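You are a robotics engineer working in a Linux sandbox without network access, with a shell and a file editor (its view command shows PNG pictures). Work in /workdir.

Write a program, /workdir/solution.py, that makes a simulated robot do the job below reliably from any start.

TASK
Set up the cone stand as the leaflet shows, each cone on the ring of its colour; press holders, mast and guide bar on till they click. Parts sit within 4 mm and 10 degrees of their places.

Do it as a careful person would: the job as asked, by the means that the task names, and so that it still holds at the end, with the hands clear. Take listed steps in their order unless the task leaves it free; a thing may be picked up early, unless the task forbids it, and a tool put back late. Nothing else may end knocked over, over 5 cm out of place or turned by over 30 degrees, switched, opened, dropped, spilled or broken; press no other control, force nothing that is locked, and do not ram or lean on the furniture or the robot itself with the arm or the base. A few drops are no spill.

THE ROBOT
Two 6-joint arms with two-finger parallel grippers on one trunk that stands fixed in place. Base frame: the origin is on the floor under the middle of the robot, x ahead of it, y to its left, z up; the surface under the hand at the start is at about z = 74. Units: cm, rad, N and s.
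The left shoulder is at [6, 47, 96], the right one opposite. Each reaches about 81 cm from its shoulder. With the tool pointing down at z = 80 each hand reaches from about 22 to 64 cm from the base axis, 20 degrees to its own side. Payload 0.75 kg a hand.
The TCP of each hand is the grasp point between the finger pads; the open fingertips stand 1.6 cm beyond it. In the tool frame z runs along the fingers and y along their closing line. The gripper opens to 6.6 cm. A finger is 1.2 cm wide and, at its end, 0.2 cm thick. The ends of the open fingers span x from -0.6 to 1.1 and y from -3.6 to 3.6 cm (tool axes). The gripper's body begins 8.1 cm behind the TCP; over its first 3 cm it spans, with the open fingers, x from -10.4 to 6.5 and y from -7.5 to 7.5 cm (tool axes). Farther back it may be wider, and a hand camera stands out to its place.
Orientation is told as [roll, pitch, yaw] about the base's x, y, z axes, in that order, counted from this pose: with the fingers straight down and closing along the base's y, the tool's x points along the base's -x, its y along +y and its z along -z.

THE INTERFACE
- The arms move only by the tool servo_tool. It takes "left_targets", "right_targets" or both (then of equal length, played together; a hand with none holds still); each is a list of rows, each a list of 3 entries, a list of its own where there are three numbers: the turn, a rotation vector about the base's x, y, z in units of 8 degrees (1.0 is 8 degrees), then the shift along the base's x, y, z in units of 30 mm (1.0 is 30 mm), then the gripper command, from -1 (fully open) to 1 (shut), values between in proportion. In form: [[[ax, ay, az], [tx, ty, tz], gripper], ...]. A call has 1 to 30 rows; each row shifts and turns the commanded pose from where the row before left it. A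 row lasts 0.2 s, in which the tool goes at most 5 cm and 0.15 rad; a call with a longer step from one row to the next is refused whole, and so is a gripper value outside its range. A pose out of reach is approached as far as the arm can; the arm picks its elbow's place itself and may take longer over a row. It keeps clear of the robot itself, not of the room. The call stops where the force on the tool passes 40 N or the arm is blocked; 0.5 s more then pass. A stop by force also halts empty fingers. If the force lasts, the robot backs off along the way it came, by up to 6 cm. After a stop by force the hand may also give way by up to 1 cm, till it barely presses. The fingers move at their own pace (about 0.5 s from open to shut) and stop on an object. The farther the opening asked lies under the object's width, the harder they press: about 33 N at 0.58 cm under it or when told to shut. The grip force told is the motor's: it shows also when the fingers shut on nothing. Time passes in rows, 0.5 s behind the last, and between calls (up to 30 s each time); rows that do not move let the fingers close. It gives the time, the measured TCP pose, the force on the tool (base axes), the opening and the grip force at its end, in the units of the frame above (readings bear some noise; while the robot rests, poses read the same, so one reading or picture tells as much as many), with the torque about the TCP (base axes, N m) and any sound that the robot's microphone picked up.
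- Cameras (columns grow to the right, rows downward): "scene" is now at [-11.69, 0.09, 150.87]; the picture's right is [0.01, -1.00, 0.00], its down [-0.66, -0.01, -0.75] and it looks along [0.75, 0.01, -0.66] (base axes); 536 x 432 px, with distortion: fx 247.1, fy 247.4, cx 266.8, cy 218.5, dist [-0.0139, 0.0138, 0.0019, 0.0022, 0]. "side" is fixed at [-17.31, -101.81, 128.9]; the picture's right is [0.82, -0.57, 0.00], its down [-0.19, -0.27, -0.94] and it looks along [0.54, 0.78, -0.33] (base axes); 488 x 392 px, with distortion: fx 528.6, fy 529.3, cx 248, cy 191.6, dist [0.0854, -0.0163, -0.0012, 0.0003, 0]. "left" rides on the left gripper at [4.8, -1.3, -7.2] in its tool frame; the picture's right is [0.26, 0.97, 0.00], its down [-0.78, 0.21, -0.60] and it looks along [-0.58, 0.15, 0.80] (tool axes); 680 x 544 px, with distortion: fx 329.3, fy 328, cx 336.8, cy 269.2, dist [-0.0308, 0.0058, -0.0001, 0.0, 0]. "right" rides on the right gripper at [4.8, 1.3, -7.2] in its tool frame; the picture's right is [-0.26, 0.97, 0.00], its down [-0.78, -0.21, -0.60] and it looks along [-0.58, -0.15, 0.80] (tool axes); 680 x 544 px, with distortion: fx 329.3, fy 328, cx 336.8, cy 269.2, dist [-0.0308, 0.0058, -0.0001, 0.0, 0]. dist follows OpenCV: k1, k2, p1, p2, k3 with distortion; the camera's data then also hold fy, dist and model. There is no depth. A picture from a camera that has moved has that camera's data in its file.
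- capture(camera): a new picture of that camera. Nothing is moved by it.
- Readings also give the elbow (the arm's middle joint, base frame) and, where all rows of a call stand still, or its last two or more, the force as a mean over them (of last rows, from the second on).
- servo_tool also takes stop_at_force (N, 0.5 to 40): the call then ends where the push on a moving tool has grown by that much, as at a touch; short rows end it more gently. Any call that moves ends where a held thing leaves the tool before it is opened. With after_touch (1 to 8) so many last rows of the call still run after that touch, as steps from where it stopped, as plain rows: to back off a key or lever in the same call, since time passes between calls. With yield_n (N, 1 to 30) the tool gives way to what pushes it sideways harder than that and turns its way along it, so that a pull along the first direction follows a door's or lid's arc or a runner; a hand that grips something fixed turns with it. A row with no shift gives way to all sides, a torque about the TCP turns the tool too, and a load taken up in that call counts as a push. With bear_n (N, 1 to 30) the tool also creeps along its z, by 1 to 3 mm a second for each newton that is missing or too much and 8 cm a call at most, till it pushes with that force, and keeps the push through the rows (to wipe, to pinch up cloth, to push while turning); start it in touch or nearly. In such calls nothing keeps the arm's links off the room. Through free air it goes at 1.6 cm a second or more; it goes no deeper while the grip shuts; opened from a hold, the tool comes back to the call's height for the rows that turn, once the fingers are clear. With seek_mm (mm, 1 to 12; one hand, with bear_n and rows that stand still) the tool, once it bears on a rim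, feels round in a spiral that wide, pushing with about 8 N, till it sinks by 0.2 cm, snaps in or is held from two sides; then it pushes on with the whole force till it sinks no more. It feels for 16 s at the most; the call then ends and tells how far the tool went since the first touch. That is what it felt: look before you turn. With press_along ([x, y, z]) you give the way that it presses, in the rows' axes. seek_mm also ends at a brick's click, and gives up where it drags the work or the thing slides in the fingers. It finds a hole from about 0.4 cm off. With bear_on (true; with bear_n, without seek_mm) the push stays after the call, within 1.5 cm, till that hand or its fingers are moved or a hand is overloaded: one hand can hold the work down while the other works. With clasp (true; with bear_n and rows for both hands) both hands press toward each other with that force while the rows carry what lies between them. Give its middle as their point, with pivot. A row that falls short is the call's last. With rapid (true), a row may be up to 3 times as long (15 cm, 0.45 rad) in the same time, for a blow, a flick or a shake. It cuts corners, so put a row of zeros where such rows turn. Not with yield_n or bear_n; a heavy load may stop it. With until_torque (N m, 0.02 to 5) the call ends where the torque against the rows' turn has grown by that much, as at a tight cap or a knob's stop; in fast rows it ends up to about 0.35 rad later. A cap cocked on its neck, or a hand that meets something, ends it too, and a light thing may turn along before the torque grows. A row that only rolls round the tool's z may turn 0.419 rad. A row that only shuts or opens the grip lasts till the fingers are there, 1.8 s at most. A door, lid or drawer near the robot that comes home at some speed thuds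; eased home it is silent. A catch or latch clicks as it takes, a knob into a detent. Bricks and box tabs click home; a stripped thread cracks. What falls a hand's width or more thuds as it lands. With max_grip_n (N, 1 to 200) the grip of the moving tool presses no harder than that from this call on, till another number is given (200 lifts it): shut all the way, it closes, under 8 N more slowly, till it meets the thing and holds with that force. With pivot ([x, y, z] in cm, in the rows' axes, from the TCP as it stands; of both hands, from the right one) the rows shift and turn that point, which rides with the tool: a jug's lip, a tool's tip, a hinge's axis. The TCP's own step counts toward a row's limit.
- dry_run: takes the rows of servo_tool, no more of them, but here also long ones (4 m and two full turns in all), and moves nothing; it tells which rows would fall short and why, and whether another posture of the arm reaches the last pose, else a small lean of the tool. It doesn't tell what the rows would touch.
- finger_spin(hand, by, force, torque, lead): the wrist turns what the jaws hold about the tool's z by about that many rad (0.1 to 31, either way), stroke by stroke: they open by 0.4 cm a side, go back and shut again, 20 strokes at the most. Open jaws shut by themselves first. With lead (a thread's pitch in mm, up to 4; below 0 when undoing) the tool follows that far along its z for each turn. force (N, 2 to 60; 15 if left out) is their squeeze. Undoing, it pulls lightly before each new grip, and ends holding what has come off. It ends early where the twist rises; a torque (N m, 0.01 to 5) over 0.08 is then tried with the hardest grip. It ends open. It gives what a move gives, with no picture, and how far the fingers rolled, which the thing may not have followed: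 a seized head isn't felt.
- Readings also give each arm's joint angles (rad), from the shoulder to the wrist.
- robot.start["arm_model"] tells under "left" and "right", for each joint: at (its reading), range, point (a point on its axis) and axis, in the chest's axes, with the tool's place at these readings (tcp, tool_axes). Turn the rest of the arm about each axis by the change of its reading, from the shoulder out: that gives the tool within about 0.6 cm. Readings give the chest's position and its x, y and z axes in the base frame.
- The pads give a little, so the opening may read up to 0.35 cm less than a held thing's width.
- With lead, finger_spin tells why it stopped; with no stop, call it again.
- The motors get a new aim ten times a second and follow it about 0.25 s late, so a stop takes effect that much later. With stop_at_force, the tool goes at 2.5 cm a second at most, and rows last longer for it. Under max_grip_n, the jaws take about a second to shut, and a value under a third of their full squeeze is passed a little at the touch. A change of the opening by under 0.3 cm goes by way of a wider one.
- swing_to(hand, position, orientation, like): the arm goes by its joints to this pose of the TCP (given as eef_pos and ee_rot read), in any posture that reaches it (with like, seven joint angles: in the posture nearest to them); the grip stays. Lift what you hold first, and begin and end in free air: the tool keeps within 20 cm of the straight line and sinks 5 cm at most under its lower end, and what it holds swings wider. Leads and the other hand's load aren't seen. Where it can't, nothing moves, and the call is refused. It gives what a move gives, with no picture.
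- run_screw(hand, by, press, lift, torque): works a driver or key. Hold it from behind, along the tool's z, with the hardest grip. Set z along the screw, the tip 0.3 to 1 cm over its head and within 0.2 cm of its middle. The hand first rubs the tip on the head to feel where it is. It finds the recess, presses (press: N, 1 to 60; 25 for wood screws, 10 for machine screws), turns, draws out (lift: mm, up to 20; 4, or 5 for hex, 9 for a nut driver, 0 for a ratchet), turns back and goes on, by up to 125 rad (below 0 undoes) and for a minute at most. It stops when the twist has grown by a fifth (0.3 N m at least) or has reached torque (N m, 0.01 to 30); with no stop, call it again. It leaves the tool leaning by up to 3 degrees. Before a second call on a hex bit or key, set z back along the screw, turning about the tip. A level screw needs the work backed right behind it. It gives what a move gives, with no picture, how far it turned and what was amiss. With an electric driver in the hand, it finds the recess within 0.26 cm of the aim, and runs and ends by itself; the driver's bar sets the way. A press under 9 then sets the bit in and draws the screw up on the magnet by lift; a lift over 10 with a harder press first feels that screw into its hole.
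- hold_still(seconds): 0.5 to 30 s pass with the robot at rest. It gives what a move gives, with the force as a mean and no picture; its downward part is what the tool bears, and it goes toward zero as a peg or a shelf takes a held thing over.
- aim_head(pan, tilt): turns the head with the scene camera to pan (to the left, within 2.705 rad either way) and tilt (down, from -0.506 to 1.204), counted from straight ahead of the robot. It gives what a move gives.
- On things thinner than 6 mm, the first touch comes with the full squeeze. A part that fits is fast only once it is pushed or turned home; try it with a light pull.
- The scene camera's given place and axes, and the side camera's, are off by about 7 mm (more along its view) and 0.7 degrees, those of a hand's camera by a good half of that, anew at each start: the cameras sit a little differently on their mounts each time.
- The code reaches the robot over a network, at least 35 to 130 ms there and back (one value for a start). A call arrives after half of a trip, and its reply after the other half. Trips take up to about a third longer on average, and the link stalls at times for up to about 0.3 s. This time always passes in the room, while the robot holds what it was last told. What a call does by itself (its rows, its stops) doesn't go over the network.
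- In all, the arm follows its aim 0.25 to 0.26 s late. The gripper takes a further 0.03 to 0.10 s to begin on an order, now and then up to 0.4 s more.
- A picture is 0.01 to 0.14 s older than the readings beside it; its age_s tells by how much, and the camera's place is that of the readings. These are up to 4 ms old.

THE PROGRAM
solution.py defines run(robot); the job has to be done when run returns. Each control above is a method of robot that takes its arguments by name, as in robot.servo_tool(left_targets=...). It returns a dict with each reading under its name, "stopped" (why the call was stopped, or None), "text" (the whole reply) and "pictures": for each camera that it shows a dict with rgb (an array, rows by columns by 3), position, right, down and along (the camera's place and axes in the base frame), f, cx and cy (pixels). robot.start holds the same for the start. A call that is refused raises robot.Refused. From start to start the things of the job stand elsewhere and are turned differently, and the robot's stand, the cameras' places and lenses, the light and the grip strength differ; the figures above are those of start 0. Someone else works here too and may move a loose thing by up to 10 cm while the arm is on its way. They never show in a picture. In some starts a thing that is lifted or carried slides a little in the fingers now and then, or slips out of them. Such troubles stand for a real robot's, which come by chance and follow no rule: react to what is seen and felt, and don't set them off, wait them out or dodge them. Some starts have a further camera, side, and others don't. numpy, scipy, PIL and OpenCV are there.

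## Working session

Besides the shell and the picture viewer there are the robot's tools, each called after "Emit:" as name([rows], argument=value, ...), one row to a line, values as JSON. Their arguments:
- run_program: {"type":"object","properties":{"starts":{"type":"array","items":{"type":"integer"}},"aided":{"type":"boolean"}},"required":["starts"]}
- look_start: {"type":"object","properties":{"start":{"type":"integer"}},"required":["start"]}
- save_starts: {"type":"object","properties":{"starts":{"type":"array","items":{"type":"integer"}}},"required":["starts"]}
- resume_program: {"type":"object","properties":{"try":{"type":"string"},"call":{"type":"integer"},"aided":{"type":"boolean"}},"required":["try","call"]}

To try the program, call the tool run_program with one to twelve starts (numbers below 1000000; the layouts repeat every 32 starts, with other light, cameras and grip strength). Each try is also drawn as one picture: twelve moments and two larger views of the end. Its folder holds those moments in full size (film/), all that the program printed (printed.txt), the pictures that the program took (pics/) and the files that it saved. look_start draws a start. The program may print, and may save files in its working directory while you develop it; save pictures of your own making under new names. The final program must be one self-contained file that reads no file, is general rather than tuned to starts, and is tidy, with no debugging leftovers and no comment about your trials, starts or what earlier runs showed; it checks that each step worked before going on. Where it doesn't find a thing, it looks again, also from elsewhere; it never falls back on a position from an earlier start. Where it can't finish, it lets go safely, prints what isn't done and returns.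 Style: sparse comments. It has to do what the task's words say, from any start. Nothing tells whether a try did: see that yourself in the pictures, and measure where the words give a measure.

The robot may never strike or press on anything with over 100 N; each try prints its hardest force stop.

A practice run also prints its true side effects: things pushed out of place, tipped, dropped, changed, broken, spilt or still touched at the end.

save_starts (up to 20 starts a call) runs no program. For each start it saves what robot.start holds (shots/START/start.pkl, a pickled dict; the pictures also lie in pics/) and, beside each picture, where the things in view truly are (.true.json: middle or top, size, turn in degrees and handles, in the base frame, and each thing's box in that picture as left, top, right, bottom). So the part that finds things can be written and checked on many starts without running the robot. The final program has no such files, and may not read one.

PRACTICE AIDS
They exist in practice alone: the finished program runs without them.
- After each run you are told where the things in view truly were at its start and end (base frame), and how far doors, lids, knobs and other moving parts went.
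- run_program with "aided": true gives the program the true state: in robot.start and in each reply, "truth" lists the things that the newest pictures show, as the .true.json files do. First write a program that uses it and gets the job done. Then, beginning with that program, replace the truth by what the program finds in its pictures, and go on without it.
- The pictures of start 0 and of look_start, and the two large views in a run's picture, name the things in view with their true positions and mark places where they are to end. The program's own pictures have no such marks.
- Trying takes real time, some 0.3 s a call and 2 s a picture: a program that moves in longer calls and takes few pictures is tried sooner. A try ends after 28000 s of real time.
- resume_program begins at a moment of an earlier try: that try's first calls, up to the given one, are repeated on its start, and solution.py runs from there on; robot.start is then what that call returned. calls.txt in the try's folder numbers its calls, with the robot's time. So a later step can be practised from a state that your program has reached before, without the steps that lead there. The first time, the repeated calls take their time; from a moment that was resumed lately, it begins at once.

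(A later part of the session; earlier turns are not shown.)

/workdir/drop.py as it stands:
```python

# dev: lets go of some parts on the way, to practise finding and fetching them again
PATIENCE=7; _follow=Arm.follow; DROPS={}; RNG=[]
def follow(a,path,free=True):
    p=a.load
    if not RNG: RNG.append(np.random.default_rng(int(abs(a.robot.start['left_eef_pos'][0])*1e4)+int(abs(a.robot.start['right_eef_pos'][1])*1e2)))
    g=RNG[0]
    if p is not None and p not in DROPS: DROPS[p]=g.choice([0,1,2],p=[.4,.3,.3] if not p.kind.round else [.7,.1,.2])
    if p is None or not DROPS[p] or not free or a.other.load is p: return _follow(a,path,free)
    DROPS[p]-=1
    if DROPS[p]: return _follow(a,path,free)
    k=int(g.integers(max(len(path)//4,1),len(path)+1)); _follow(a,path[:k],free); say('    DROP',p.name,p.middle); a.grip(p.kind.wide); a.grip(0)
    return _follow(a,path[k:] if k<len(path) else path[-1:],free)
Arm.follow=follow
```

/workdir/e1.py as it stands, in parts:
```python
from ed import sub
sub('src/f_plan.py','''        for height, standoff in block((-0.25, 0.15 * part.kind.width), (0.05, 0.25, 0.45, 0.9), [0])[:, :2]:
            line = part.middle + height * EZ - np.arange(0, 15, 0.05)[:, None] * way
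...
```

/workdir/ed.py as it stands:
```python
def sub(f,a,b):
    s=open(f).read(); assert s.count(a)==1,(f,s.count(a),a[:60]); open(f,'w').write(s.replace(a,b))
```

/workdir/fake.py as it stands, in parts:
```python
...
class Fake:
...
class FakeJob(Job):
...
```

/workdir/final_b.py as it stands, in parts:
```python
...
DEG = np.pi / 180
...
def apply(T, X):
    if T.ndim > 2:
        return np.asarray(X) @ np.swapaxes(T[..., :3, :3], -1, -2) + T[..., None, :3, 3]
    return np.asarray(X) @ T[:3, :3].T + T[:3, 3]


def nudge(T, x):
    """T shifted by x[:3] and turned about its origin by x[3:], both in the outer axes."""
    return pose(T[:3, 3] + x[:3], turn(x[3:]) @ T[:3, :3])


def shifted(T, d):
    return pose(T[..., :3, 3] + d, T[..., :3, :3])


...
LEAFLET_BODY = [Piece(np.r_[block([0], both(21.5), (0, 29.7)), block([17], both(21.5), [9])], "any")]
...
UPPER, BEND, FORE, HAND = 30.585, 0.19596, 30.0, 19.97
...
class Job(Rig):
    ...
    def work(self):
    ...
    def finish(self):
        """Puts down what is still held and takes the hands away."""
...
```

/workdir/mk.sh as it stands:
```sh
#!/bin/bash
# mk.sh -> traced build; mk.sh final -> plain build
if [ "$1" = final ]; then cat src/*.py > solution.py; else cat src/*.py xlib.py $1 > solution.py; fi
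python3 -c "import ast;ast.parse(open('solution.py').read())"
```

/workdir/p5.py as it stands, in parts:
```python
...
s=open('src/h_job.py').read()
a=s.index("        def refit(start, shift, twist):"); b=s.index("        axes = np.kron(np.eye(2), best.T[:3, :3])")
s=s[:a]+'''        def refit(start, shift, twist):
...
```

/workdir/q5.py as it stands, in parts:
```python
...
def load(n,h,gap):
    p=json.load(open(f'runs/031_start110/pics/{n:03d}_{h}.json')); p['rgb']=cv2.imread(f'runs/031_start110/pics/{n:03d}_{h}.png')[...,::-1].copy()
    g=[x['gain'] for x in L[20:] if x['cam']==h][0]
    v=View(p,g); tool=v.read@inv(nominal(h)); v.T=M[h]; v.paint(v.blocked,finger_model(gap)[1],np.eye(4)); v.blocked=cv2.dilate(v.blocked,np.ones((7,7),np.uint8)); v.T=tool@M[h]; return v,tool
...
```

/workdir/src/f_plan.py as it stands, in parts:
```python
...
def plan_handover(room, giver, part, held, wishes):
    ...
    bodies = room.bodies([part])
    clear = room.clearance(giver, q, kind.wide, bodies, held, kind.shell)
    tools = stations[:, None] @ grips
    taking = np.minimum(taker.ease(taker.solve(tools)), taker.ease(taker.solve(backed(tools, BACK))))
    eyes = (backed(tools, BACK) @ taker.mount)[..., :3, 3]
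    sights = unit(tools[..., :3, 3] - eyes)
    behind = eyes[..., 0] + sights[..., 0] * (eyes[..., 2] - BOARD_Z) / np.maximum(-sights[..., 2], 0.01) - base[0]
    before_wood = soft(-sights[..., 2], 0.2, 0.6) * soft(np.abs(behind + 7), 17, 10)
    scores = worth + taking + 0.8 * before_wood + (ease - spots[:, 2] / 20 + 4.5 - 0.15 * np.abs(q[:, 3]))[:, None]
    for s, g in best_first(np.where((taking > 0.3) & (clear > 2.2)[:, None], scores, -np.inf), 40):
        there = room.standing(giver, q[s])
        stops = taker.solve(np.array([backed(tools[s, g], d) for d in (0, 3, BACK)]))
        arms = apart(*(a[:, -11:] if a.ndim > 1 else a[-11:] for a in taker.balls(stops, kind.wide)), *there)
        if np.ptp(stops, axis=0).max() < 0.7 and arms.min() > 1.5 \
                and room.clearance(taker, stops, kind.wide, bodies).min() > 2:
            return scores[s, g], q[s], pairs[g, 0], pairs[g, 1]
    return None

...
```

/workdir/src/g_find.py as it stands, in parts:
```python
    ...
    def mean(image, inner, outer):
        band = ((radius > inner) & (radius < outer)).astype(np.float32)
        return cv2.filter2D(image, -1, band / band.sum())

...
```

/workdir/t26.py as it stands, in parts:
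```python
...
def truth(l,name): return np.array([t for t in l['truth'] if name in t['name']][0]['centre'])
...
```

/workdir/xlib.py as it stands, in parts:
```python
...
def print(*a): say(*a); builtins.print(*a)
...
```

```bash
cd /workdir && cat fake.py fall.sh | cut -c1-260; grep -A12 "DROP the mast" runs/037_start185/trace.txt | cut -c1-150 | head -5; grep -n "take .* the mast\|new mas\|Trouble\|mas[+-]\|mas LOST" runs/037_start185/trace.txt | sed -n '/hand_over\|slipped/,$p' | tail -22 | cut -c1-170
```

```text
# kinematic stand-in: checks the planning and the job's logic on all layouts
from dev import *
import types, traceback, warnings; warnings.simplefilter("ignore")
LEAF={0:(17,2,-1),4:(14.5,-1.1,-2),6:(18.1,.4,-9),11:(16,6.3,7),14:(17.4,-1.7,8),17:(13.4,-10.8,5),28:(14.1,-1.4,2),29:(13.1,-.2,0),8:(17.5,3,-10),24:(15,-4.5,6),31:(15.5,-10.6,-1),27:(15.5,.3,4),13:(17.5,-1.9,6),2:(16,0,0)}
def truth_poses(n,seed):
    T=things(n); rng=np.random.default_rng(n*10+seed)
    b=[t for t in T if t['name']=='stand base'][0]['centre']; B=pose([b[0],b[1],77.5]); board=pose([b[0]-5.5,b[1],75.3])
    out=[]
    for t in sorted([t for t in T if t['name']=='cone holder'],key=lambda t:-t['centre'][1]):
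        c=np.array(t['centre']); l=c-board[:3,3]; e=np.abs(l[:2])-[15,31]
        d=np.array([np.sign(l[0]),0,0]) if e[0]>e[1] else np.array([0,np.sign(l[1]),0])
        R=turn(np.cross(EZ,d)*t['tilt']*DEG); out.append(pose(c-R@[0,0,2.1],R))
    C=sorted([t for t in T if t['name']=='overlock cone'],key=lambda t:-t['centre'][1]); assert len(C)==4 and len(out)==4,(n,len(C),len(out))
    if seed%2: C=[C[1],C[0],C[3],C[2]]
    for t in (C[2],C[0],C[3],C[1]):
        R=max((about(2,(t['yaw']+s)*DEG)@about(1,t['tilt']*DEG) for s in (-90,90)),key=lambda R:(R[:2,2]@((t['centre']-board[:3,3])[:2]/[15**2,31**2]))*(1 if seed<2 else rng.normal())); out.append(pose(np.array(t['centre'])-R@[0,0,5.3],R))
    t=[t for t in T if t['name']=='stand mast'][0]; R=about(0,np.pi/2); out.append(pose(np.array(t['centre'])-R@[0,0,12.6],R))
    t=[t for t in T if t['name']=='guide bar'][0]; R=about(2,(t['yaw']+90)*DEG)@about(1,t['tilt']*DEG); out.append(pose(np.array(t['centre'])-R@[0,0,.85],R))
    lf=[t for t in T if 'cone' in t['name'] and t['size'][0]>35 and 'board' not in t['name']]
    x,y,a=LEAF.get(n,(15,0,0)); leaf=pose([b[0]+x,b[1]+y,74],about(2,a*DEG)@about(1,LEAFLET_LEAN))
    if lf:
        R=about(2,(lf[0]['yaw']+90)*DEG); leaf=pose(np.r_[lf[0]['centre'][:2],74]-9.65*R[:,0],R@about(1,LEAFLET_LEAN))
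    return B,board,leaf,out
class Fake:
    Refused=Exception
    def __init__(s,n): s.start=start(n); s.state=dict(s.start); s.rows=0; s.worst=(9,''); s.tag=''
    def servo_tool(s,**k):
        job=s.job; name='left' if 'left_targets' in k else 'right'; arm=getattr(job,name); st=s.state; rows=k[name+'_targets']
        T=s.cmd[name]; qs=[]
        for r,t,g in rows:
            T=nudge(T,np.r_[np.array(t)*3,np.array(r)*8*DEG]); qs.append(inverse(arm.side,T))
        s.cmd[name]=T; s.rows+=len(rows)+3; q=qs[-1]; W=shifted(T,arm.shoulder); gap=3.3*(1-g)
        if gap<.1:
            for p in job.parts:
                if p is arm.load or p.known and min(x.distance(apply(inv(p.T),apply(W,PINCH))) for x in p.kind.solids)<.8: gap={HOLDER_KIND:3.4,CONE_KIND:4.3,MAST_KIND:.9,BAR_KIND:1.2}[p.kind]
        st.update({name+'_eef_pos':W[:3,3],name+'_ee_rot':Rotation.from_matrix(W[:3,:3]@np.diag([-1.,1,-1])).as_euler('xyz'),name+'_joint angles':np.insert(q,2,0),name+'_finger_gap':gap,'stopped':None,'heard':None})
        load=arm.load; room=job.room; u=room.unsure; room.unsure=False
        P,rad=arm.balls(np.array(qs),gap); hb=hand_balls(arm.side,gap); rad[:len(hb)]=hb[:,3]
        near=[p for p in job.parts if p.known and (p is load or p.bearer is arm.other or gap>.1 and arm.opening==0 and p is job.current)]
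        c=(distances(room.bodies(near),P,rad+3)-rad).min(); o=room.standing(arm.other); c2=apart(P,rad,*o).min()+.5
        room.unsure=u
        if min(c,c2)<s.worst[0]: s.worst=(round(float(min(c,c2)),2),s.tag+(' arm' if c2<c else ''))
        return dict(st)
class FakeJob(Job):
    def __init__(s,n,seed):
        r=Fake(n); super().__init__(r); r.job=s; s.truth=truth_poses(n,seed); r.cmd={}; s.notes=[]
        for a in s.arms:
            v=View(r.start['pictures'][a.name]); a.mount=inv(a.told)@v.read; a.q=PARKED.copy(); a.aim=a.q.copy(); r.cmd[a.name]=forward(a.side,a.q)[0]; a.play=0*a.play; a.sag=0*a.sag; SAG_BY_LEVER[:]=0; a.learn_drive=lambda *x:0
            W=shifted(r.cmd[a.name],a.shoulder)
            r.state.update({a.name+'_eef_pos':W[:3,3],a.name+'_ee_rot':Rotation.from_matrix(W[:3,:3]@np.diag([-1.,1,-1])).as_euler('xyz'),a.name+'_joint angles':np.insert(a.q,2,0)})
    def calibrate(s,a): pass
    def find_base(s):
        B,s.room.board,s.room.leaflet,_=s.truth; s.errors.place_base(B,0,0)
    def search(s,needed):
        for p,T in zip(s.parts,s.truth[3]):
            if not p.known: p.put(T); p.blur(.3,3)
        s.room.unsure=False
    def identify(s,*a): pass
    def review(s): return True
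    def press(s,arm,part,eye):
        s.slide(arm,s.raised(part,0))
        if part.kind.clicks: arm.heard.append('snap')
        return s.clicked()
    def measure(s,*a): return True
    def look(s,arm,*w): return types.SimpleNamespace(base=True,found={p:True for p in s.parts})
    def choose_grip(s,part):
        r=super().choose_grip(part); nm=part.name.split()[1][:3]
        s.notes.append(f'{nm}:{r[1].name[0].upper()}{r[0]:.1f}' if r else nm+':NONE'); return r
    def enter(s,arm,part):
        if part.kind is BAR_KIND or part.kind is MAST_KIND:
            g=inv(part.local); s.notes.append(f"[{apply(g,PINCH)[1+(part.kind is MAST_KIND)]:.0f}{'x' if abs(g[2,1])>.9 else ''},{np.degrees(angle(g[:3,2],-EZ)):.0f},e{arm.ease(arm.solve(s.raised(part,1))):.1f}]")
        return super().enter(arm,part)
def tagged(name,note=None):
    f=getattr(Job,name)
    def g(s,*a,**k):
        old=s.robot.tag; s.robot.tag=name+' '+' '.join(x.name for x in a if hasattr(x,'name'))
        try:
            r=f(s,*a,**k)
            if note and r is not False: s.notes.append(note)
            return r
        except Trouble: raise
        except Exception: traceback.print_exc(limit=-3); sys.exit(1)
        finally: s.robot.tag=old
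    setattr(FakeJob,name,g)
tagged('take');tagged('insert');tagged('hand_over','HAND');tagged('set_down','DOWN');tagged('watch');tagged('park');tagged('step')
if __name__=='__main__':
    ns=[int(a) for a in sys.argv[1].split(',')] if len(sys.argv)>1 and sys.argv[1]!='all' else range(32); seed=int(sys.argv[2]) if len(sys.argv)>2 else 0
    for n in ns:
        t0=time.process_time(); j=FakeJob(n,seed); import dev; dev.print=lambda *a,**k: j.notes.append('!'+str(a[-1]).replace(' ','_')); j.work(); j.finish()
        print(n,j.truth[0][:2,3],'OK  ' if all(p.fitted for p in j.parts) else 'FAIL',' '.join(j.notes),'|',j.robot.worst,f'sim {j.robot.rows*.2:.0f} cpu {time.process_time()-t0:.0f}',flush=True)
#!/bin/bash
export OMP_NUM_THREADS=1 OPENBLAS_NUM_THREADS=1
timeout 560 python3 fake.py $(seq -s, 0 2 31) $1 > v/f0.txt 2>&1 & timeout 560 python3 fake.py $(seq -s, 1 2 31) $1 > v/f1.txt 2>&1; wait; cat v/f0.txt v/f1.txt | grep '^[0-9]' | sort -n | sed 's/hol://g' | cut -c1-230 | head -34
    DROP the mast [35.75 -1.8  85.28]
    >> heard thud stopped None
Trouble: the mast slipped out of the hand
[262 t658 r816] search 
  look 66 scene
256:  look 64 left base True 0.04 0.1 mas+0.89 gui+0.75 0.9s
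261:  look 65 left base True 0.04 0.0 mas+1.00 gui+0.65 1.6s
266:Trouble: the mast slipped out of the hand
281:Trouble: the mast wasn't found
283:  look 79 left base True 0.06 0.1 mas-0.31 0.6s
285:  look 80 right base True 0.07 0.0 mas-0.53 0.6s
300:Trouble: the mast wasn't found
302:  look 93 left base True 0.05 0.0 mas-0.37 0.7s
304:  look 94 right base True 0.03 0.1 mas-0.55 0.7s
320:Trouble: the mast wasn't found
322:  look 108 left base True 0.08 0.1 mas-0.42 0.5s
324:  look 109 right base True 0.03 0.0 mas+0.53 0.6s
327:[361 t884 r1088] take left the mast
328:  look 110 left base True 0.15 0.2 mas-0.49 gui+0.74 1.7s
332:Trouble: the hand missed the mast
346:Trouble: the mast wasn't found
348:  look 123 left base True 0.06 0.1 mas-0.29 0.5s
350:  look 124 right base True 0.05 0.1 mas+0.56 0.5s
353:[399 t974 r1188] take right the mast
354:  look 125 right base True 0.13 0.1 mas+0.52 1.3s
358:Trouble: the hand missed the mast
372:Trouble: the mast wasn't found
```

```bash
cd /workdir && cat > carry.py <<'E'
# where parts are carried in the kinematic stand-in: share of rows near the table's front edge
import fake; from fake import *
from collections import defaultdict
REC=defaultdict(list); _servo=Fake.servo_tool
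def servo(s,**k):
    name='left' if 'left_targets' in k else 'right'; arm=getattr(s.job,name); T=s.cmd[name]
    if arm.load:
        for r,t,g in k[name+'_targets']:
            T=nudge(T,np.r_[np.array(t)*3,np.array(r)*8*DEG]); m=apply(shifted(T,arm.shoulder)@arm.load.local,arm.load.kind.middle)
            REC[arm.load.name.split()[-1]].append(m-s.job.truth[0][:3,3])
    return _servo(s,**k)
Fake.servo_tool=servo
for n in [int(a) for a in sys.argv[1].split(',')]:
    j=FakeJob(n,0); import dev; dev.print=lambda *a,**k: j.notes.append('!'+str(a[-1]).replace(' ','_')); j.work(); j.finish()
    print(n,'OK  ' if all(p.fitted for p in j.parts) else 'FAIL',' '.join(j.notes).replace('hol:',''),'|',j.robot.worst,flush=True)
pickle.dump(dict(REC),open(sys.argv[2],'wb'))
E
cat > carry.sh <<'E'
#!/bin/bash
export OMP_NUM_THREADS=1 OPENBLAS_NUM_THREADS=1
timeout 560 python3 carry.py $(seq -s, 0 2 31) v/c0.pkl > v/f0.txt 2>&1 & timeout 560 python3 carry.py $(seq -s, 1 2 31) v/c1.pkl > v/f1.txt 2>&1; wait
echo ok $(cat v/f0.txt v/f1.txt | grep -c OK) hand $(cat v/f0.txt v/f1.txt | grep -o HAND | wc -l) down $(cat v/f0.txt v/f1.txt | grep -o DOWN | wc -l) troubles $(cat v/f0.txt v/f1.txt | grep -o '![^ ]*' | sort | uniq -c)
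python3 - <<'P'
import pickle,numpy as np
A,B=(pickle.load(open(f'v/c{i}.pkl','rb')) for i in (0,1))
for k in A:
    P=np.array(A[k]+B[k]); print(k,'rows/start',len(P)//32,'dx<-12,-15,-18,-21:',[int(100*np.mean(P[:,0]<-d)) for d in (12,15,18,21)],'dx>4',int(100*np.mean(P[:,0]>4)),'height pct 50,90',np.percentile(P[:,2],[50,90]).round(0))
P
E
chmod +x carry.sh; ./carry.sh 2>&1 | tail
```

```text
ok 32 hand 57 down 3 troubles
holder rows/start 292 dx<-12,-15,-18,-21: [14, 9, 5, 2] dx>4 3 height pct 50,90 [6. 9.]
cone rows/start 317 dx<-12,-15,-18,-21: [8, 5, 2, 0] dx>4 9 height pct 50,90 [10. 13.]
mast rows/start 94 dx<-12,-15,-18,-21: [22, 14, 6, 0] dx>4 0 height pct 50,90 [14. 17.]
bar rows/start 101 dx<-12,-15,-18,-21: [31, 24, 11, 5] dx>4 1 height pct 50,90 [25. 29.]
```

```bash
cd /workdir && python3 - <<'E'
from ed import sub
sub('src/f_plan.py','''    scores = worth + taking + 0.8 * before_wood + (ease - spots[:, 2] / 20 + 4.5 - 0.15 * np.abs(q[:, 3]))[:, None]
''','''    near_edge = np.maximum(base[0] - 11 - spots[:, 0], 0) / 7
    scores = worth + taking + 0.8 * before_wood + (ease - near_edge - spots[:, 2] / 20 + 4.5 - 0.15 * np.abs(q[:, 3]))[:, None]
''')
E
./carry.sh 2>&1 | tail; cat v/f0.txt | head -8 | cut -c1-230
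```

```text
ok 32 hand 55 down 3 troubles
holder rows/start 292 dx<-12,-15,-18,-21: [14, 9, 5, 2] dx>4 3 height pct 50,90 [6. 9.]
cone rows/start 320 dx<-12,-15,-18,-21: [4, 2, 1, 0] dx>4 9 height pct 50,90 [10. 14.]
mast rows/start 96 dx<-12,-15,-18,-21: [11, 4, 1, 0] dx>4 0 height pct 50,90 [14. 18.]
bar rows/start 91 dx<-12,-15,-18,-21: [27, 18, 6, 2] dx>4 1 height pct 50,90 [26. 29.]
0 OK   L5.4 R5.2 L5.2 R5.1 red:R5.4 gre:L5.2 blu:L2.9 HAND yel:R2.7 HAND mas:L1.7 HAND [14,65,e0.9] gui:L1.1 HAND [-3x,90,e1.0] | (0.3, 'take left the guide bar')
2 OK   L5.4 R5.4 R5.4 L5.2 gre:L5.4 red:R4.9 blu:L2.8 HAND yel:R2.1 HAND mas:R2.6 [14,55,e0.6] gui:R3.1 [-3,40,e0.6] | (0.28, 'take right the guide bar')
4 OK   R5.4 L5.4 R5.4 L5.3 gre:L5.4 red:R5.3 yel:L5.2 blu:L1.5 HAND mas:R2.6 [14,55,e0.6] gui:L0.4 HAND [3,40,e0.7] | (0.38, 'take left the guide bar')
6 OK   R5.4 L5.4 L5.1 R5.1 red:R5.4 gre:L5.2 blu:L2.9 HAND yel:R2.9 HAND mas:L1.8 HAND [14,65,e0.9] gui:R0.9 HAND [-3x,90,e1.0] | (0.13, 'take right the guide bar')
8 OK   R5.4 L5.4 L5.4 R5.2 blu:L5.2 gre:L5.4 red:R5.2 yel:R-0.5 HAND mas:L2.3 HAND [16,55,e1.0] gui:L3.6 [3,40,e0.8] | (0.04, 'take right the yellow cone')
10 OK   R5.4 L5.4 R5.4 R5.3 gre:L5.3 red:R5.4 yel:R5.3 blu:R5.3 mas:R2.8 [14,55,e1.0] gui:R4.3 [0,40,e1.0] | (-0.07, 'insert right the guide bar')
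12 OK   R5.4 L5.4 R5.4 L5.3 yel:R5.1 gre:L5.3 red:R5.1 blu:L3.1 HAND mas:R2.6 [14,55,e0.6] gui:R3.0 [3,40,e0.6] | (0.27, 'take right the blue cone arm')
14 OK   L5.4 L5.4 R5.0 R4.4 blu:L4.9 gre:L5.4 red:R4.6 yel:L5.2 mas:L1.8 [16,90,e1.0] gui:L1.0 HAND [3x,90,e1.0] | (0.13, 'take left the guide bar')
```

```bash
cd /workdir && md5sum solution.py final_b.py && diff -r src src_old12; ls runs | tail -3
./mk.sh && md5sum solution.py
```

```text
900e09be7e40ad219bf85ad35e0ad36e  solution.py
257600b5cc49cfb3779a7c9b6bc0592d  final_b.py
diff -r src/f_plan.py src_old12/f_plan.py
103,104c103
<     near_edge = np.maximum(base[0] - 11 - spots[:, 0], 0) / 7
<     scores = worth + taking + 0.8 * before_wood + (ease - near_edge - spots[:, 2] / 20 + 4.5 - 0.15 * np.abs(q[:, 3]))[:, None]
---
>     scores = worth + taking + 0.8 * before_wood + (ease - spots[:, 2] / 20 + 4.5 - 0.15 * np.abs(q[:, 3]))[:, None]
037_start185
037_start186
037_start187
039071b9a9dccb1763f1d6aeeb59766e  solution.py
```

Emit:
run_program(starts=[192,194,196,198,200,204,206,209], aided=true)

```text
start 192: the program ran to its end; ended at 796 s after 326 calls; force stops 0; side effects: none; picture: runs/038_start192/film.png
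truly, at the start (base frame, cm): overlock cone middle [43.2, -35.3, 79.3], turned 91.0 degrees; overlock cone middle [52.7, 30.9, 80.6], turned -54.0 degrees; overlock cone middle [54.6, -34.8, 79.3], turned 179.0 degrees; overlock cone middle [40.7, 39.7, 76.3], turned -165.0 degrees; cone holder middle [64.0, 32.7, 77.0], turned -106.0 degrees; cone holder middle [41.8, 21.5, 77.4], turned 23.0 degrees; cone holder middle [42.5, -24.0, 77.4], turned -57.0 degrees; cone holder middle [65.0, -27.4, 77.4], turned -111.0 degrees; stand mast middle [47.5, 0.6, 76.6], turned -116.0 degrees; guide bar middle [41.7, 0.5, 76.3], turned -90.0 degrees; cone stand board middle [52.5, 0.5, 75.3], turned -90.0 degrees; stand base middle [58.0, 0.5, 78.3], turned -90.0 degrees
truly, at the end (base frame, cm): overlock cone middle [58.0, 12.6, 83.1], turned 128.0 degrees; overlock cone middle [57.9, 5.4, 83.1], turned -11.0 degrees; overlock cone middle [57.9, -4.3, 83.1], turned -45.0 degrees; overlock cone middle [57.9, -11.6, 83.1], turned 173.0 degrees; cone holder middle [58.0, 12.5, 79.6], turned 165.0 degrees; cone holder middle [58.0, 5.3, 79.6], turned -98.0 degrees; cone holder middle [57.9, -4.3, 79.6], turned 104.0 degrees; cone holder middle [57.9, -11.5, 79.6], turned -94.0 degrees; stand mast middle [57.9, 0.5, 90.3], turned 90.0 degrees; guide bar middle [57.9, 0.5, 102.8], turned -90.0 degrees
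Trouble: the right arm can't reach
The cone stand is set up.
sim 796 real 972 cpu 79 looks 80 fmax 17

start 194: the program ran to its end; ended at 693 s after 290 calls; force stops 0; side effects: none; picture: runs/038_start194/film.png
truly, at the start (base frame, cm): overlock cone middle [70.3, -31.5, 76.3], turned 76.0 degrees; overlock cone middle [51.0, 30.9, 79.3], turned 48.0 degrees; overlock cone middle [30.1, -43.4, 76.3], turned -26.0 degrees; overlock cone middle [59.7, 21.8, 80.6], turned -177.0 degrees; cone holder middle [50.8, 21.5, 77.4], turned 170.0 degrees; cone holder middle [41.0, 32.2, 76.1], turned -177.0 degrees; cone holder middle [51.8, -40.8, 76.1], turned 176.0 degrees; cone holder middle [42.8, -40.2, 76.1], turned -151.0 degrees; stand mast middle [42.5, -4.4, 76.6], turned -120.0 degrees; guide bar middle [33.8, -13.4, 76.1], turned -72.0 degrees; cone stand board middle [47.5, -4.5, 75.3], turned -90.0 degrees; stand base middle [53.0, -4.5, 78.3], turned -90.0 degrees
truly, at the end (base frame, cm): overlock cone middle [52.9, 7.5, 83.1], turned -21.0 degrees; overlock cone middle [53.1, 0.2, 83.1], turned -85.0 degrees; overlock cone middle [53.0, -9.3, 83.1], turned 114.0 degrees; overlock cone middle [53.1, -16.4, 83.1], turned 140.0 degrees; cone holder middle [53.0, 7.5, 79.6], turned 107.0 degrees; cone holder middle [53.0, 0.3, 79.6], turned 34.0 degrees; cone holder middle [53.0, -16.5, 79.6], turned 103.0 degrees; cone holder middle [53.0, -9.3, 79.6], turned -2.0 degrees; stand mast middle [53.0, -4.5, 90.3], turned 89.0 degrees; guide bar middle [53.0, -4.5, 102.8], turned -90.0 degrees
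The cone stand is set up.
sim 693 real 815 cpu 64 looks 74 fmax 14

start 196: the program ran to its end; ended at 822 s after 333 calls; force stops 0; side effects: none; picture: runs/038_start196/film.png
truly, at the start (base frame, cm): overlock cone middle [33.2, -17.9, 80.6], turned 55.0 degrees; overlock cone middle [54.5, 23.8, 80.6], turned -133.0 degrees; overlock cone middle [46.4, -28.0, 80.6], turned -118.0 degrees; overlock cone middle [72.3, 22.5, 76.4], turned 99.0 degrees; cone holder middle [47.2, 32.3, 76.1], turned 66.0 degrees; cone holder middle [40.3, 22.8, 77.4], turned 134.0 degrees; cone holder middle [61.0, -35.3, 77.4], turned -159.0 degrees; cone holder middle [36.9, -38.2, 76.1], turned 28.0 degrees; stand mast middle [42.5, -4.4, 76.6], turned -117.0 degrees; guide bar middle [31.2, 18.2, 74.9], turned 86.0 degrees; cone stand board middle [47.5, -4.5, 75.3], turned -90.0 degrees; stand base middle [53.0, -4.5, 78.3], turned -90.0 degrees; cone stand leaflet middle [76.1, -5.7, 87.3], turned -93.0 degrees
truly, at the end (base frame, cm): overlock cone middle [52.8, 7.6, 83.1], turned 113.0 degrees; overlock cone middle [52.9, 0.3, 83.1], turned 133.0 degrees; overlock cone middle [53.1, -9.3, 83.1], turned -42.0 degrees; overlock cone middle [53.0, -16.5, 83.1], turned 174.0 degrees; cone holder middle [52.9, 7.5, 79.6], turned 170.0 degrees; cone holder middle [53.0, 0.3, 79.6], turned -30.0 degrees; cone holder middle [53.0, -16.5, 79.6], turned 168.0 degrees; cone holder middle [53.0, -9.3, 79.6], turned 171.0 degrees; stand mast middle [53.0, -4.5, 90.3], turned 89.0 degrees; guide bar middle [53.0, -4.5, 102.8], turned 90.0 degrees
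Trouble: the right arm can't reach
The cone stand is set up.
sim 822 real 994 cpu 86 looks 84 fmax 12

start 198: the program ran to its end; ended at 825 s after 345 calls; force stops 0; side effects: none; picture: runs/038_start198/film.png
truly, at the start (base frame, cm): overlock cone middle [59.7, -26.9, 80.6], turned -83.0 degrees; overlock cone middle [50.1, 31.2, 80.6], turned -89.0 degrees; overlock cone middle [46.2, -33.3, 79.3], turned 101.0 degrees; overlock cone middle [57.7, 39.3, 76.4], turned -173.0 degrees; cone holder middle [36.7, 32.1, 77.0], turned 83.0 degrees; cone holder middle [42.0, -0.1, 77.4], turned -81.0 degrees; cone holder middle [54.7, -35.3, 76.1], turned -16.0 degrees; cone holder middle [37.0, -33.3, 76.1], turned 138.0 degrees; stand mast middle [47.5, 0.6, 76.6], turned -119.0 degrees; guide bar middle [46.2, -19.2, 76.1], turned 0.0 degrees; cone stand board middle [52.5, 0.5, 75.3], turned -90.0 degrees; stand base middle [58.0, 0.5, 78.3], turned -90.0 degrees
truly, at the end (base frame, cm): overlock cone middle [58.0, 12.6, 83.1], turned 4.0 degrees; overlock cone middle [58.0, 5.4, 83.1], turned -34.0 degrees; overlock cone middle [58.1, -4.3, 83.1], turned 32.0 degrees; overlock cone middle [58.0, -11.5, 83.1], turned -61.0 degrees; cone holder middle [58.0, 12.5, 79.6], turned -54.0 degrees; cone holder middle [58.0, 5.3, 79.6], turned -108.0 degrees; cone holder middle [58.0, -11.5, 79.6], turned -89.0 degrees; cone holder middle [58.0, -4.3, 79.6], turned -72.0 degrees; stand mast middle [58.0, 0.5, 90.3], turned 91.0 degrees; guide bar middle [58.0, 0.5, 102.8], turned -90.0 degrees
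Trouble: the hand didn't get to the blue cone
Trouble: the hand didn't get to the blue cone
The cone stand is set up.
sim 825 real 999 cpu 75 looks 83 fmax 15

start 200: the program ran to its end; ended at 819 s after 324 calls; force stops 0; side effects: none; picture: runs/038_start200/film.png
truly, at the start (base frame, cm): overlock cone middle [70.2, -19.4, 76.4], turned 43.0 degrees; overlock cone middle [47.1, 32.4, 80.6], turned -113.0 degrees; overlock cone middle [46.0, -28.5, 79.3], turned 58.0 degrees; overlock cone middle [40.6, 41.0, 79.3], turned -68.0 degrees; cone holder middle [30.3, 27.5, 76.8], turned -26.0 degrees; cone holder middle [31.1, 17.8, 76.9], turned 2.0 degrees; cone holder middle [50.4, -17.4, 77.4], turned -135.0 degrees; cone holder middle [31.1, -15.1, 76.9], turned 144.0 degrees; stand mast middle [42.5, 5.6, 76.6], turned -115.0 degrees; guide bar middle [36.7, 5.5, 76.3], turned -90.0 degrees; cone stand board middle [47.5, 5.5, 75.3], turned -90.0 degrees; stand base middle [53.0, 5.5, 78.3], turned -90.0 degrees
truly, at the end (base frame, cm): overlock cone middle [53.0, 17.5, 83.1], turned 39.0 degrees; overlock cone middle [53.1, 10.2, 83.1], turned 141.0 degrees; overlock cone middle [53.0, 0.7, 83.1], turned -7.0 degrees; overlock cone middle [53.0, -6.5, 83.1], turned -1.0 degrees; cone holder middle [53.0, 17.5, 79.6], turned 115.0 degrees; cone holder middle [53.0, 10.3, 79.6], turned 138.0 degrees; cone holder middle [53.0, -6.5, 79.6], turned -62.0 degrees; cone holder middle [53.0, 0.7, 79.6], turned 30.0 degrees; stand mast middle [53.0, 5.5, 90.3], turned -91.0 degrees; guide bar middle [53.0, 5.5, 102.8], turned -91.0 degrees
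The cone stand is set up.
sim 819 real 973 cpu 101 looks 83 fmax 11

start 204: the program ran to its end; ended at 686 s after 287 calls; force stops 0; side effects: none; picture: runs/038_start204/film.png
truly, at the start (base frame, cm): overlock cone middle [58.8, -45.4, 76.4], turned 1.0 degrees; overlock cone middle [37.9, 32.0, 79.3], turned 47.0 degrees; overlock cone middle [47.7, -25.3, 80.6], turned -61.0 degrees; overlock cone middle [48.3, 20.1, 80.6], turned 4.0 degrees; cone holder middle [50.7, 30.3, 76.1], turned -33.0 degrees; cone holder middle [60.5, 27.7, 77.0], turned 69.0 degrees; cone holder middle [34.4, -22.0, 77.4], turned 24.0 degrees; cone holder middle [30.6, -30.9, 76.8], turned -140.0 degrees; stand mast middle [42.5, -4.4, 76.6], turned -116.0 degrees; guide bar middle [34.1, -2.7, 76.1], turned 90.0 degrees; cone stand board middle [47.5, -4.5, 75.3], turned -90.0 degrees; stand base middle [53.0, -4.5, 78.3], turned -90.0 degrees; cone stand leaflet middle [74.5, -9.0, 87.3], turned -91.0 degrees
truly, at the end (base frame, cm): overlock cone middle [53.0, 7.5, 83.1], turned 123.0 degrees; overlock cone middle [53.1, 0.2, 83.1], turned 129.0 degrees; overlock cone middle [53.1, -9.3, 83.1], turned -153.0 degrees; overlock cone middle [53.2, -16.5, 83.2], turned 41.0 degrees; cone holder middle [53.0, 0.3, 79.6], turned 1.0 degrees; cone holder middle [53.0, 7.5, 79.6], turned 22.0 degrees; cone holder middle [53.0, -9.3, 79.6], turned 156.0 degrees; cone holder middle [53.0, -16.5, 79.7], turned 72.0 degrees; stand mast middle [53.0, -4.5, 90.3], turned 88.0 degrees; guide bar middle [53.0, -4.5, 102.8], turned -90.0 degrees
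The cone stand is set up.
sim 686 real 838 cpu 69 looks 72 fmax 12

start 206: the program ran to its end; ended at 729 s after 306 calls; force stops 0; side effects: none; picture: runs/038_start206/film.png
truly, at the start (base frame, cm): overlock cone middle [55.9, -14.7, 80.6], turned 90.0 degrees; overlock cone middle [52.8, 39.8, 79.3], turned 28.0 degrees; overlock cone middle [40.6, -12.4, 80.6], turned -147.0 degrees; overlock cone middle [43.6, 27.1, 80.6], turned 68.0 degrees; cone holder middle [37.7, 38.4, 76.8], turned -35.0 degrees; cone holder middle [55.8, 25.1, 77.4], turned 177.0 degrees; cone holder middle [35.7, -20.6, 76.8], turned -70.0 degrees; cone holder middle [47.3, -28.0, 76.1], turned 34.0 degrees; stand mast middle [47.5, 5.6, 76.6], turned -110.0 degrees; guide bar middle [37.7, 6.5, 76.1], turned -90.0 degrees; cone stand board middle [52.5, 5.5, 75.3], turned -90.0 degrees; stand base middle [58.0, 5.5, 78.3], turned -90.0 degrees
truly, at the end (base frame, cm): overlock cone middle [57.8, 17.7, 83.1], turned -147.0 degrees; overlock cone middle [57.9, 10.4, 83.1], turned 106.0 degrees; overlock cone middle [58.2, 0.8, 83.1], turned -130.0 degrees; overlock cone middle [58.2, -6.5, 83.1], turned 116.0 degrees; cone holder middle [58.0, 10.4, 79.6], turned 113.0 degrees; cone holder middle [57.9, 17.6, 79.6], turned -149.0 degrees; cone holder middle [58.1, 0.8, 79.6], turned 156.0 degrees; cone holder middle [58.1, -6.4, 79.6], turned 110.0 degrees; stand mast middle [58.0, 5.6, 90.3], turned -90.0 degrees; guide bar middle [58.0, 5.6, 102.8], turned -90.0 degrees
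Trouble: the mast wasn't seen in the other hand
The cone stand is set up.
sim 729 real 923 cpu 67 looks 76 fmax 14

start 209: the program ran to its end; ended at 759 s after 309 calls; force stops 0; side effects: none; picture: runs/038_start209/film.png
truly, at the start (base frame, cm): overlock cone middle [57.0, -29.3, 80.6], turned -90.0 degrees; overlock cone middle [48.3, 34.5, 79.3], turned -162.0 degrees; overlock cone middle [46.1, -30.3, 80.6], turned -180.0 degrees; overlock cone middle [59.9, 28.3, 80.6], turned 64.0 degrees; cone holder middle [35.0, 24.7, 77.4], turned -2.0 degrees; cone holder middle [37.0, 36.6, 76.1], turned 172.0 degrees; cone holder middle [33.6, -15.8, 77.4], turned 85.0 degrees; cone holder middle [45.1, -23.2, 77.4], turned -77.0 degrees; stand mast middle [42.5, 0.6, 76.6], turned -125.0 degrees; guide bar middle [31.4, 4.3, 75.0], turned 85.0 degrees; cone stand board middle [47.5, 0.5, 75.3], turned -90.0 degrees; stand base middle [53.0, 0.5, 78.3], turned -90.0 degrees; cone stand leaflet middle [76.0, -9.2, 87.3], turned -84.0 degrees
truly, at the end (base frame, cm): overlock cone middle [53.0, 12.5, 83.1], turned -114.0 degrees; overlock cone middle [53.1, 5.3, 83.1], turned 19.0 degrees; overlock cone middle [53.1, -4.2, 83.1], turned 0.0 degrees; overlock cone middle [53.0, -11.5, 83.1], turned 93.0 degrees; cone holder middle [53.0, 5.3, 79.6], turned -133.0 degrees; cone holder middle [53.0, 12.5, 79.6], turned -99.0 degrees; cone holder middle [53.0, -4.3, 79.6], turned -124.0 degrees; cone holder middle [53.0, -11.5, 79.6], turned 62.0 degrees; stand mast middle [53.0, 0.5, 90.3], turned 88.0 degrees; guide bar middle [53.0, 0.5, 102.8], turned 90.0 degrees
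The cone stand is set up.
sim 759 real 941 cpu 74 looks 77 fmax 12
```

```bash
cd /workdir && for n in 192 196 198 206; do echo "=== $n"; grep -B9 -A3 "^Trouble" runs/038_start$n/trace.txt | cut -c1-200; done
```

```text
=== 192
  look 56 right base True 0.03 0.1 mas+0.99 gui+0.68 1.8s
        mas true [47.5, 0.6, 80.9] tilt 90/90 err [ 0.18  0.36 -0.03] base [58.0, 0.5] -90.0 err [0.16 0.39]
[234 t556 r676] insert right the mast
  look 57 right base None 0.0 0.0 mas+0.97 0.1s
        mas true [58.0, 0.4, 94.6] tilt 1/1 err [0.19 0.34 0.02] base [58.0, 0.5] -90.0 err [0.16 0.39]
  look 58 left base True 0.05 0.0 mas+0.97 1.1s
        mas true [58.0, 0.4, 94.7] tilt 0/1 err [ 0.26  0.34 -0.02] base [58.0, 0.5] -90.0 err [0.14 0.38]
  look 59 left base True 0.04 0.2 mas+0.83 1.4s
        mas true [58.0, 0.4, 94.8] tilt 0/0 err [ 0.24  0.4  -0.01] base [58.0, 0.5] -90.0 err [0.14 0.38]
Trouble: the right arm can't reach
  look 60 right base None 0.0 0.0 mas+0.96 0.1s
        mas true [58.0, 0.4, 94.7] tilt 0/0 err [0.19 0.4  0.1 ] base [58.0, 0.5] -90.0 err [0.14 0.38]
[242 t578 r711] hand_over right the mast
=== 196
    slide right: F [5.4, 2.7, 1.5] gap 1.24 off [ 0.03 -0.27  3.06] true [53.0, -4.9, 105.8] tilt 7/5 err [0.1  0.05 0.01] base [53.0, -4.5] -90.0 err [0.05 0.03]
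  look 68 right base True 0.02 0.1 gui+0.88 1.1s
        gui true [53.0, -4.9, 105.8] tilt 7/7 err [ 0.18 -0.    0.05] base [53.0, -4.5] -90.0 err [0.05 0.04]
  look 69 left base True 0.04 0.1 gui+0.88 1.2s
        gui true [53.0, -4.9, 105.7] tilt 7/6 err [ 0.11 -0.08 -0.02] base [53.0, -4.5] -90.0 err [0.05 0.04]
        seated mas True [np.float64(0.95)] true [53.0, -4.5, 90.3] tilt 0/0 err [ 0.15 -0.03 -0.13] base [53.0, -4.5] -90.0 err [0.05 0.04]
  look 70 left base True 0.03 0.1 gui+0.84 1.8s
        gui true [53.0, -4.9, 105.8] tilt 7/6 err [ 0.1  -0.02 -0.06] base [53.0, -4.5] -90.0 err [0.06 0.03]
        seated mas True [np.float64(0.92)] true [53.0, -4.5, 90.3] tilt 0/0 err [ 0.16  0.01 -0.12] base [53.0, -4.5] -90.0 err [0.06 0.03]
Trouble: the right arm can't reach
  look 71 right base True 0.02 0.0 gui+0.86 1.4s
        gui true [53.0, -4.9, 105.8] tilt 7/7 err [ 0.18 -0.03 -0.09] base [53.0, -4.5] -90.0 err [0.05 0.03]
[284 t676 r833] hand_over right the guide bar
=== 198
        blu true [57.6, 39.2, 80.9] tilt 96/96 err [ 0.14 -0.3   0.05] base [58.0, 0.5] -90.0 err [-0.07 -0.35]
[203 t469 r572] hand_over left the blue cone
  look 49 left base None 0.0 0.0 blu+0.96 gui+0.93 0.5s
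        blu true [50.2, 0.0, 96.5] tilt 40/40 err [-0.14 -0.34  0.07] base [58.0, 0.5] -90.0 err [-0.07 -0.35]
[206 t478 r584] take right the blue cone
  look 50 right base None 0.0 0.0 blu+0.93 mas+0.92 0.4s
        blu true [50.2, 0.0, 96.7] tilt 40/40 err [-0.17 -0.31 -0.06] base [58.0, 0.5] -90.0 err [-0.07 -0.35]
    slide right: F [1.6, 0.9, 0.5] gap 6.58
    slide right: F [-2.6, -3.5, 1.7] gap 6.61
Trouble: the hand didn't get to the blue cone
  look 51 left base None 0.0 0.0 blu+0.96 gui+0.94 0.4s
        blu true [50.3, 0.2, 96.5] tilt 40/41 err [-0.11 -0.41  0.04] base [58.0, 0.5] -90.0 err [-0.07 -0.35]
[215 t497 r609] hand_over left the blue cone
  look 52 left base True 0.1 0.1 blu+0.98 0.3s
        blu true [50.3, 0.4, 90.5] tilt 67/67 err [-0.14 -0.33 -0.06] base [58.0, 0.5] -90.0 err [-0.06 -0.35]
[220 t514 r630] take right the blue cone
  look 53 right base True 0.05 0.4 blu+0.93 mas+0.98 gui+0.97 1.8s
        blu true [50.3, 0.5, 90.5] tilt 67/68 err [-0.13 -0.37 -0.12] base [58.0, 0.5] -90.0 err [-0.05 -0.36]
    slide right: F [1.9, -0.9, 0.0] gap 6.61
    slide right: F [-2.9, -4.9, 4.7] gap 6.61
Trouble: the hand didn't get to the blue cone
  look 54 left base True 0.03 0.1 blu+0.96 0.3s
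        blu true [50.9, 1.4, 89.9] tilt 67/67 err [-0.16 -0.43 -0.01] base [58.0, 0.5] -90.0 err [-0.03 -0.36]
[228 t532 r655] hand_over left the blue cone
=== 206
    slide left: F [0.0, -0.4, -1.0] gap 0.87
  look 53 left base True 0.01 0.0 mas+0.98 gui+0.78 0.6s
        mas true [47.6, 5.5, 81.3] tilt 90/90 err [-0.09 -0.42  0.05] base [58.0, 5.7] -89.0 err [-0.06 -0.61]
[220 t513 r646] hand_over left the mast
  look 54 left base True 0.15 0.1 mas+0.77 0.4s
        mas true [47.3, 2.4, 92.4] tilt 20/20 err [ 0.04 -0.57  0.02] base [58.0, 5.7] -89.0 err [-0.06 -0.6 ]
[223 t523 r660] take right the mast
  look 55 right base True 0.14 0.3 mas-0.61 2.7s
        mas true [47.3, 2.4, 92.5] tilt 20/20 err [ 0.09 -0.66 -0.03] base [58.0, 5.7] -89.0 err [ 0.01 -0.62]
Trouble: the mast wasn't seen in the other hand
  look 56 left base True 0.04 0.1 mas+0.79 0.3s
        mas true [47.3, 2.4, 92.5] tilt 20/19 err [ 0.12 -0.7  -0.05] base [58.0, 5.7] -89.0 err [ 0.02 -0.62]
[227 t531 r678] hand_over left the mast
```

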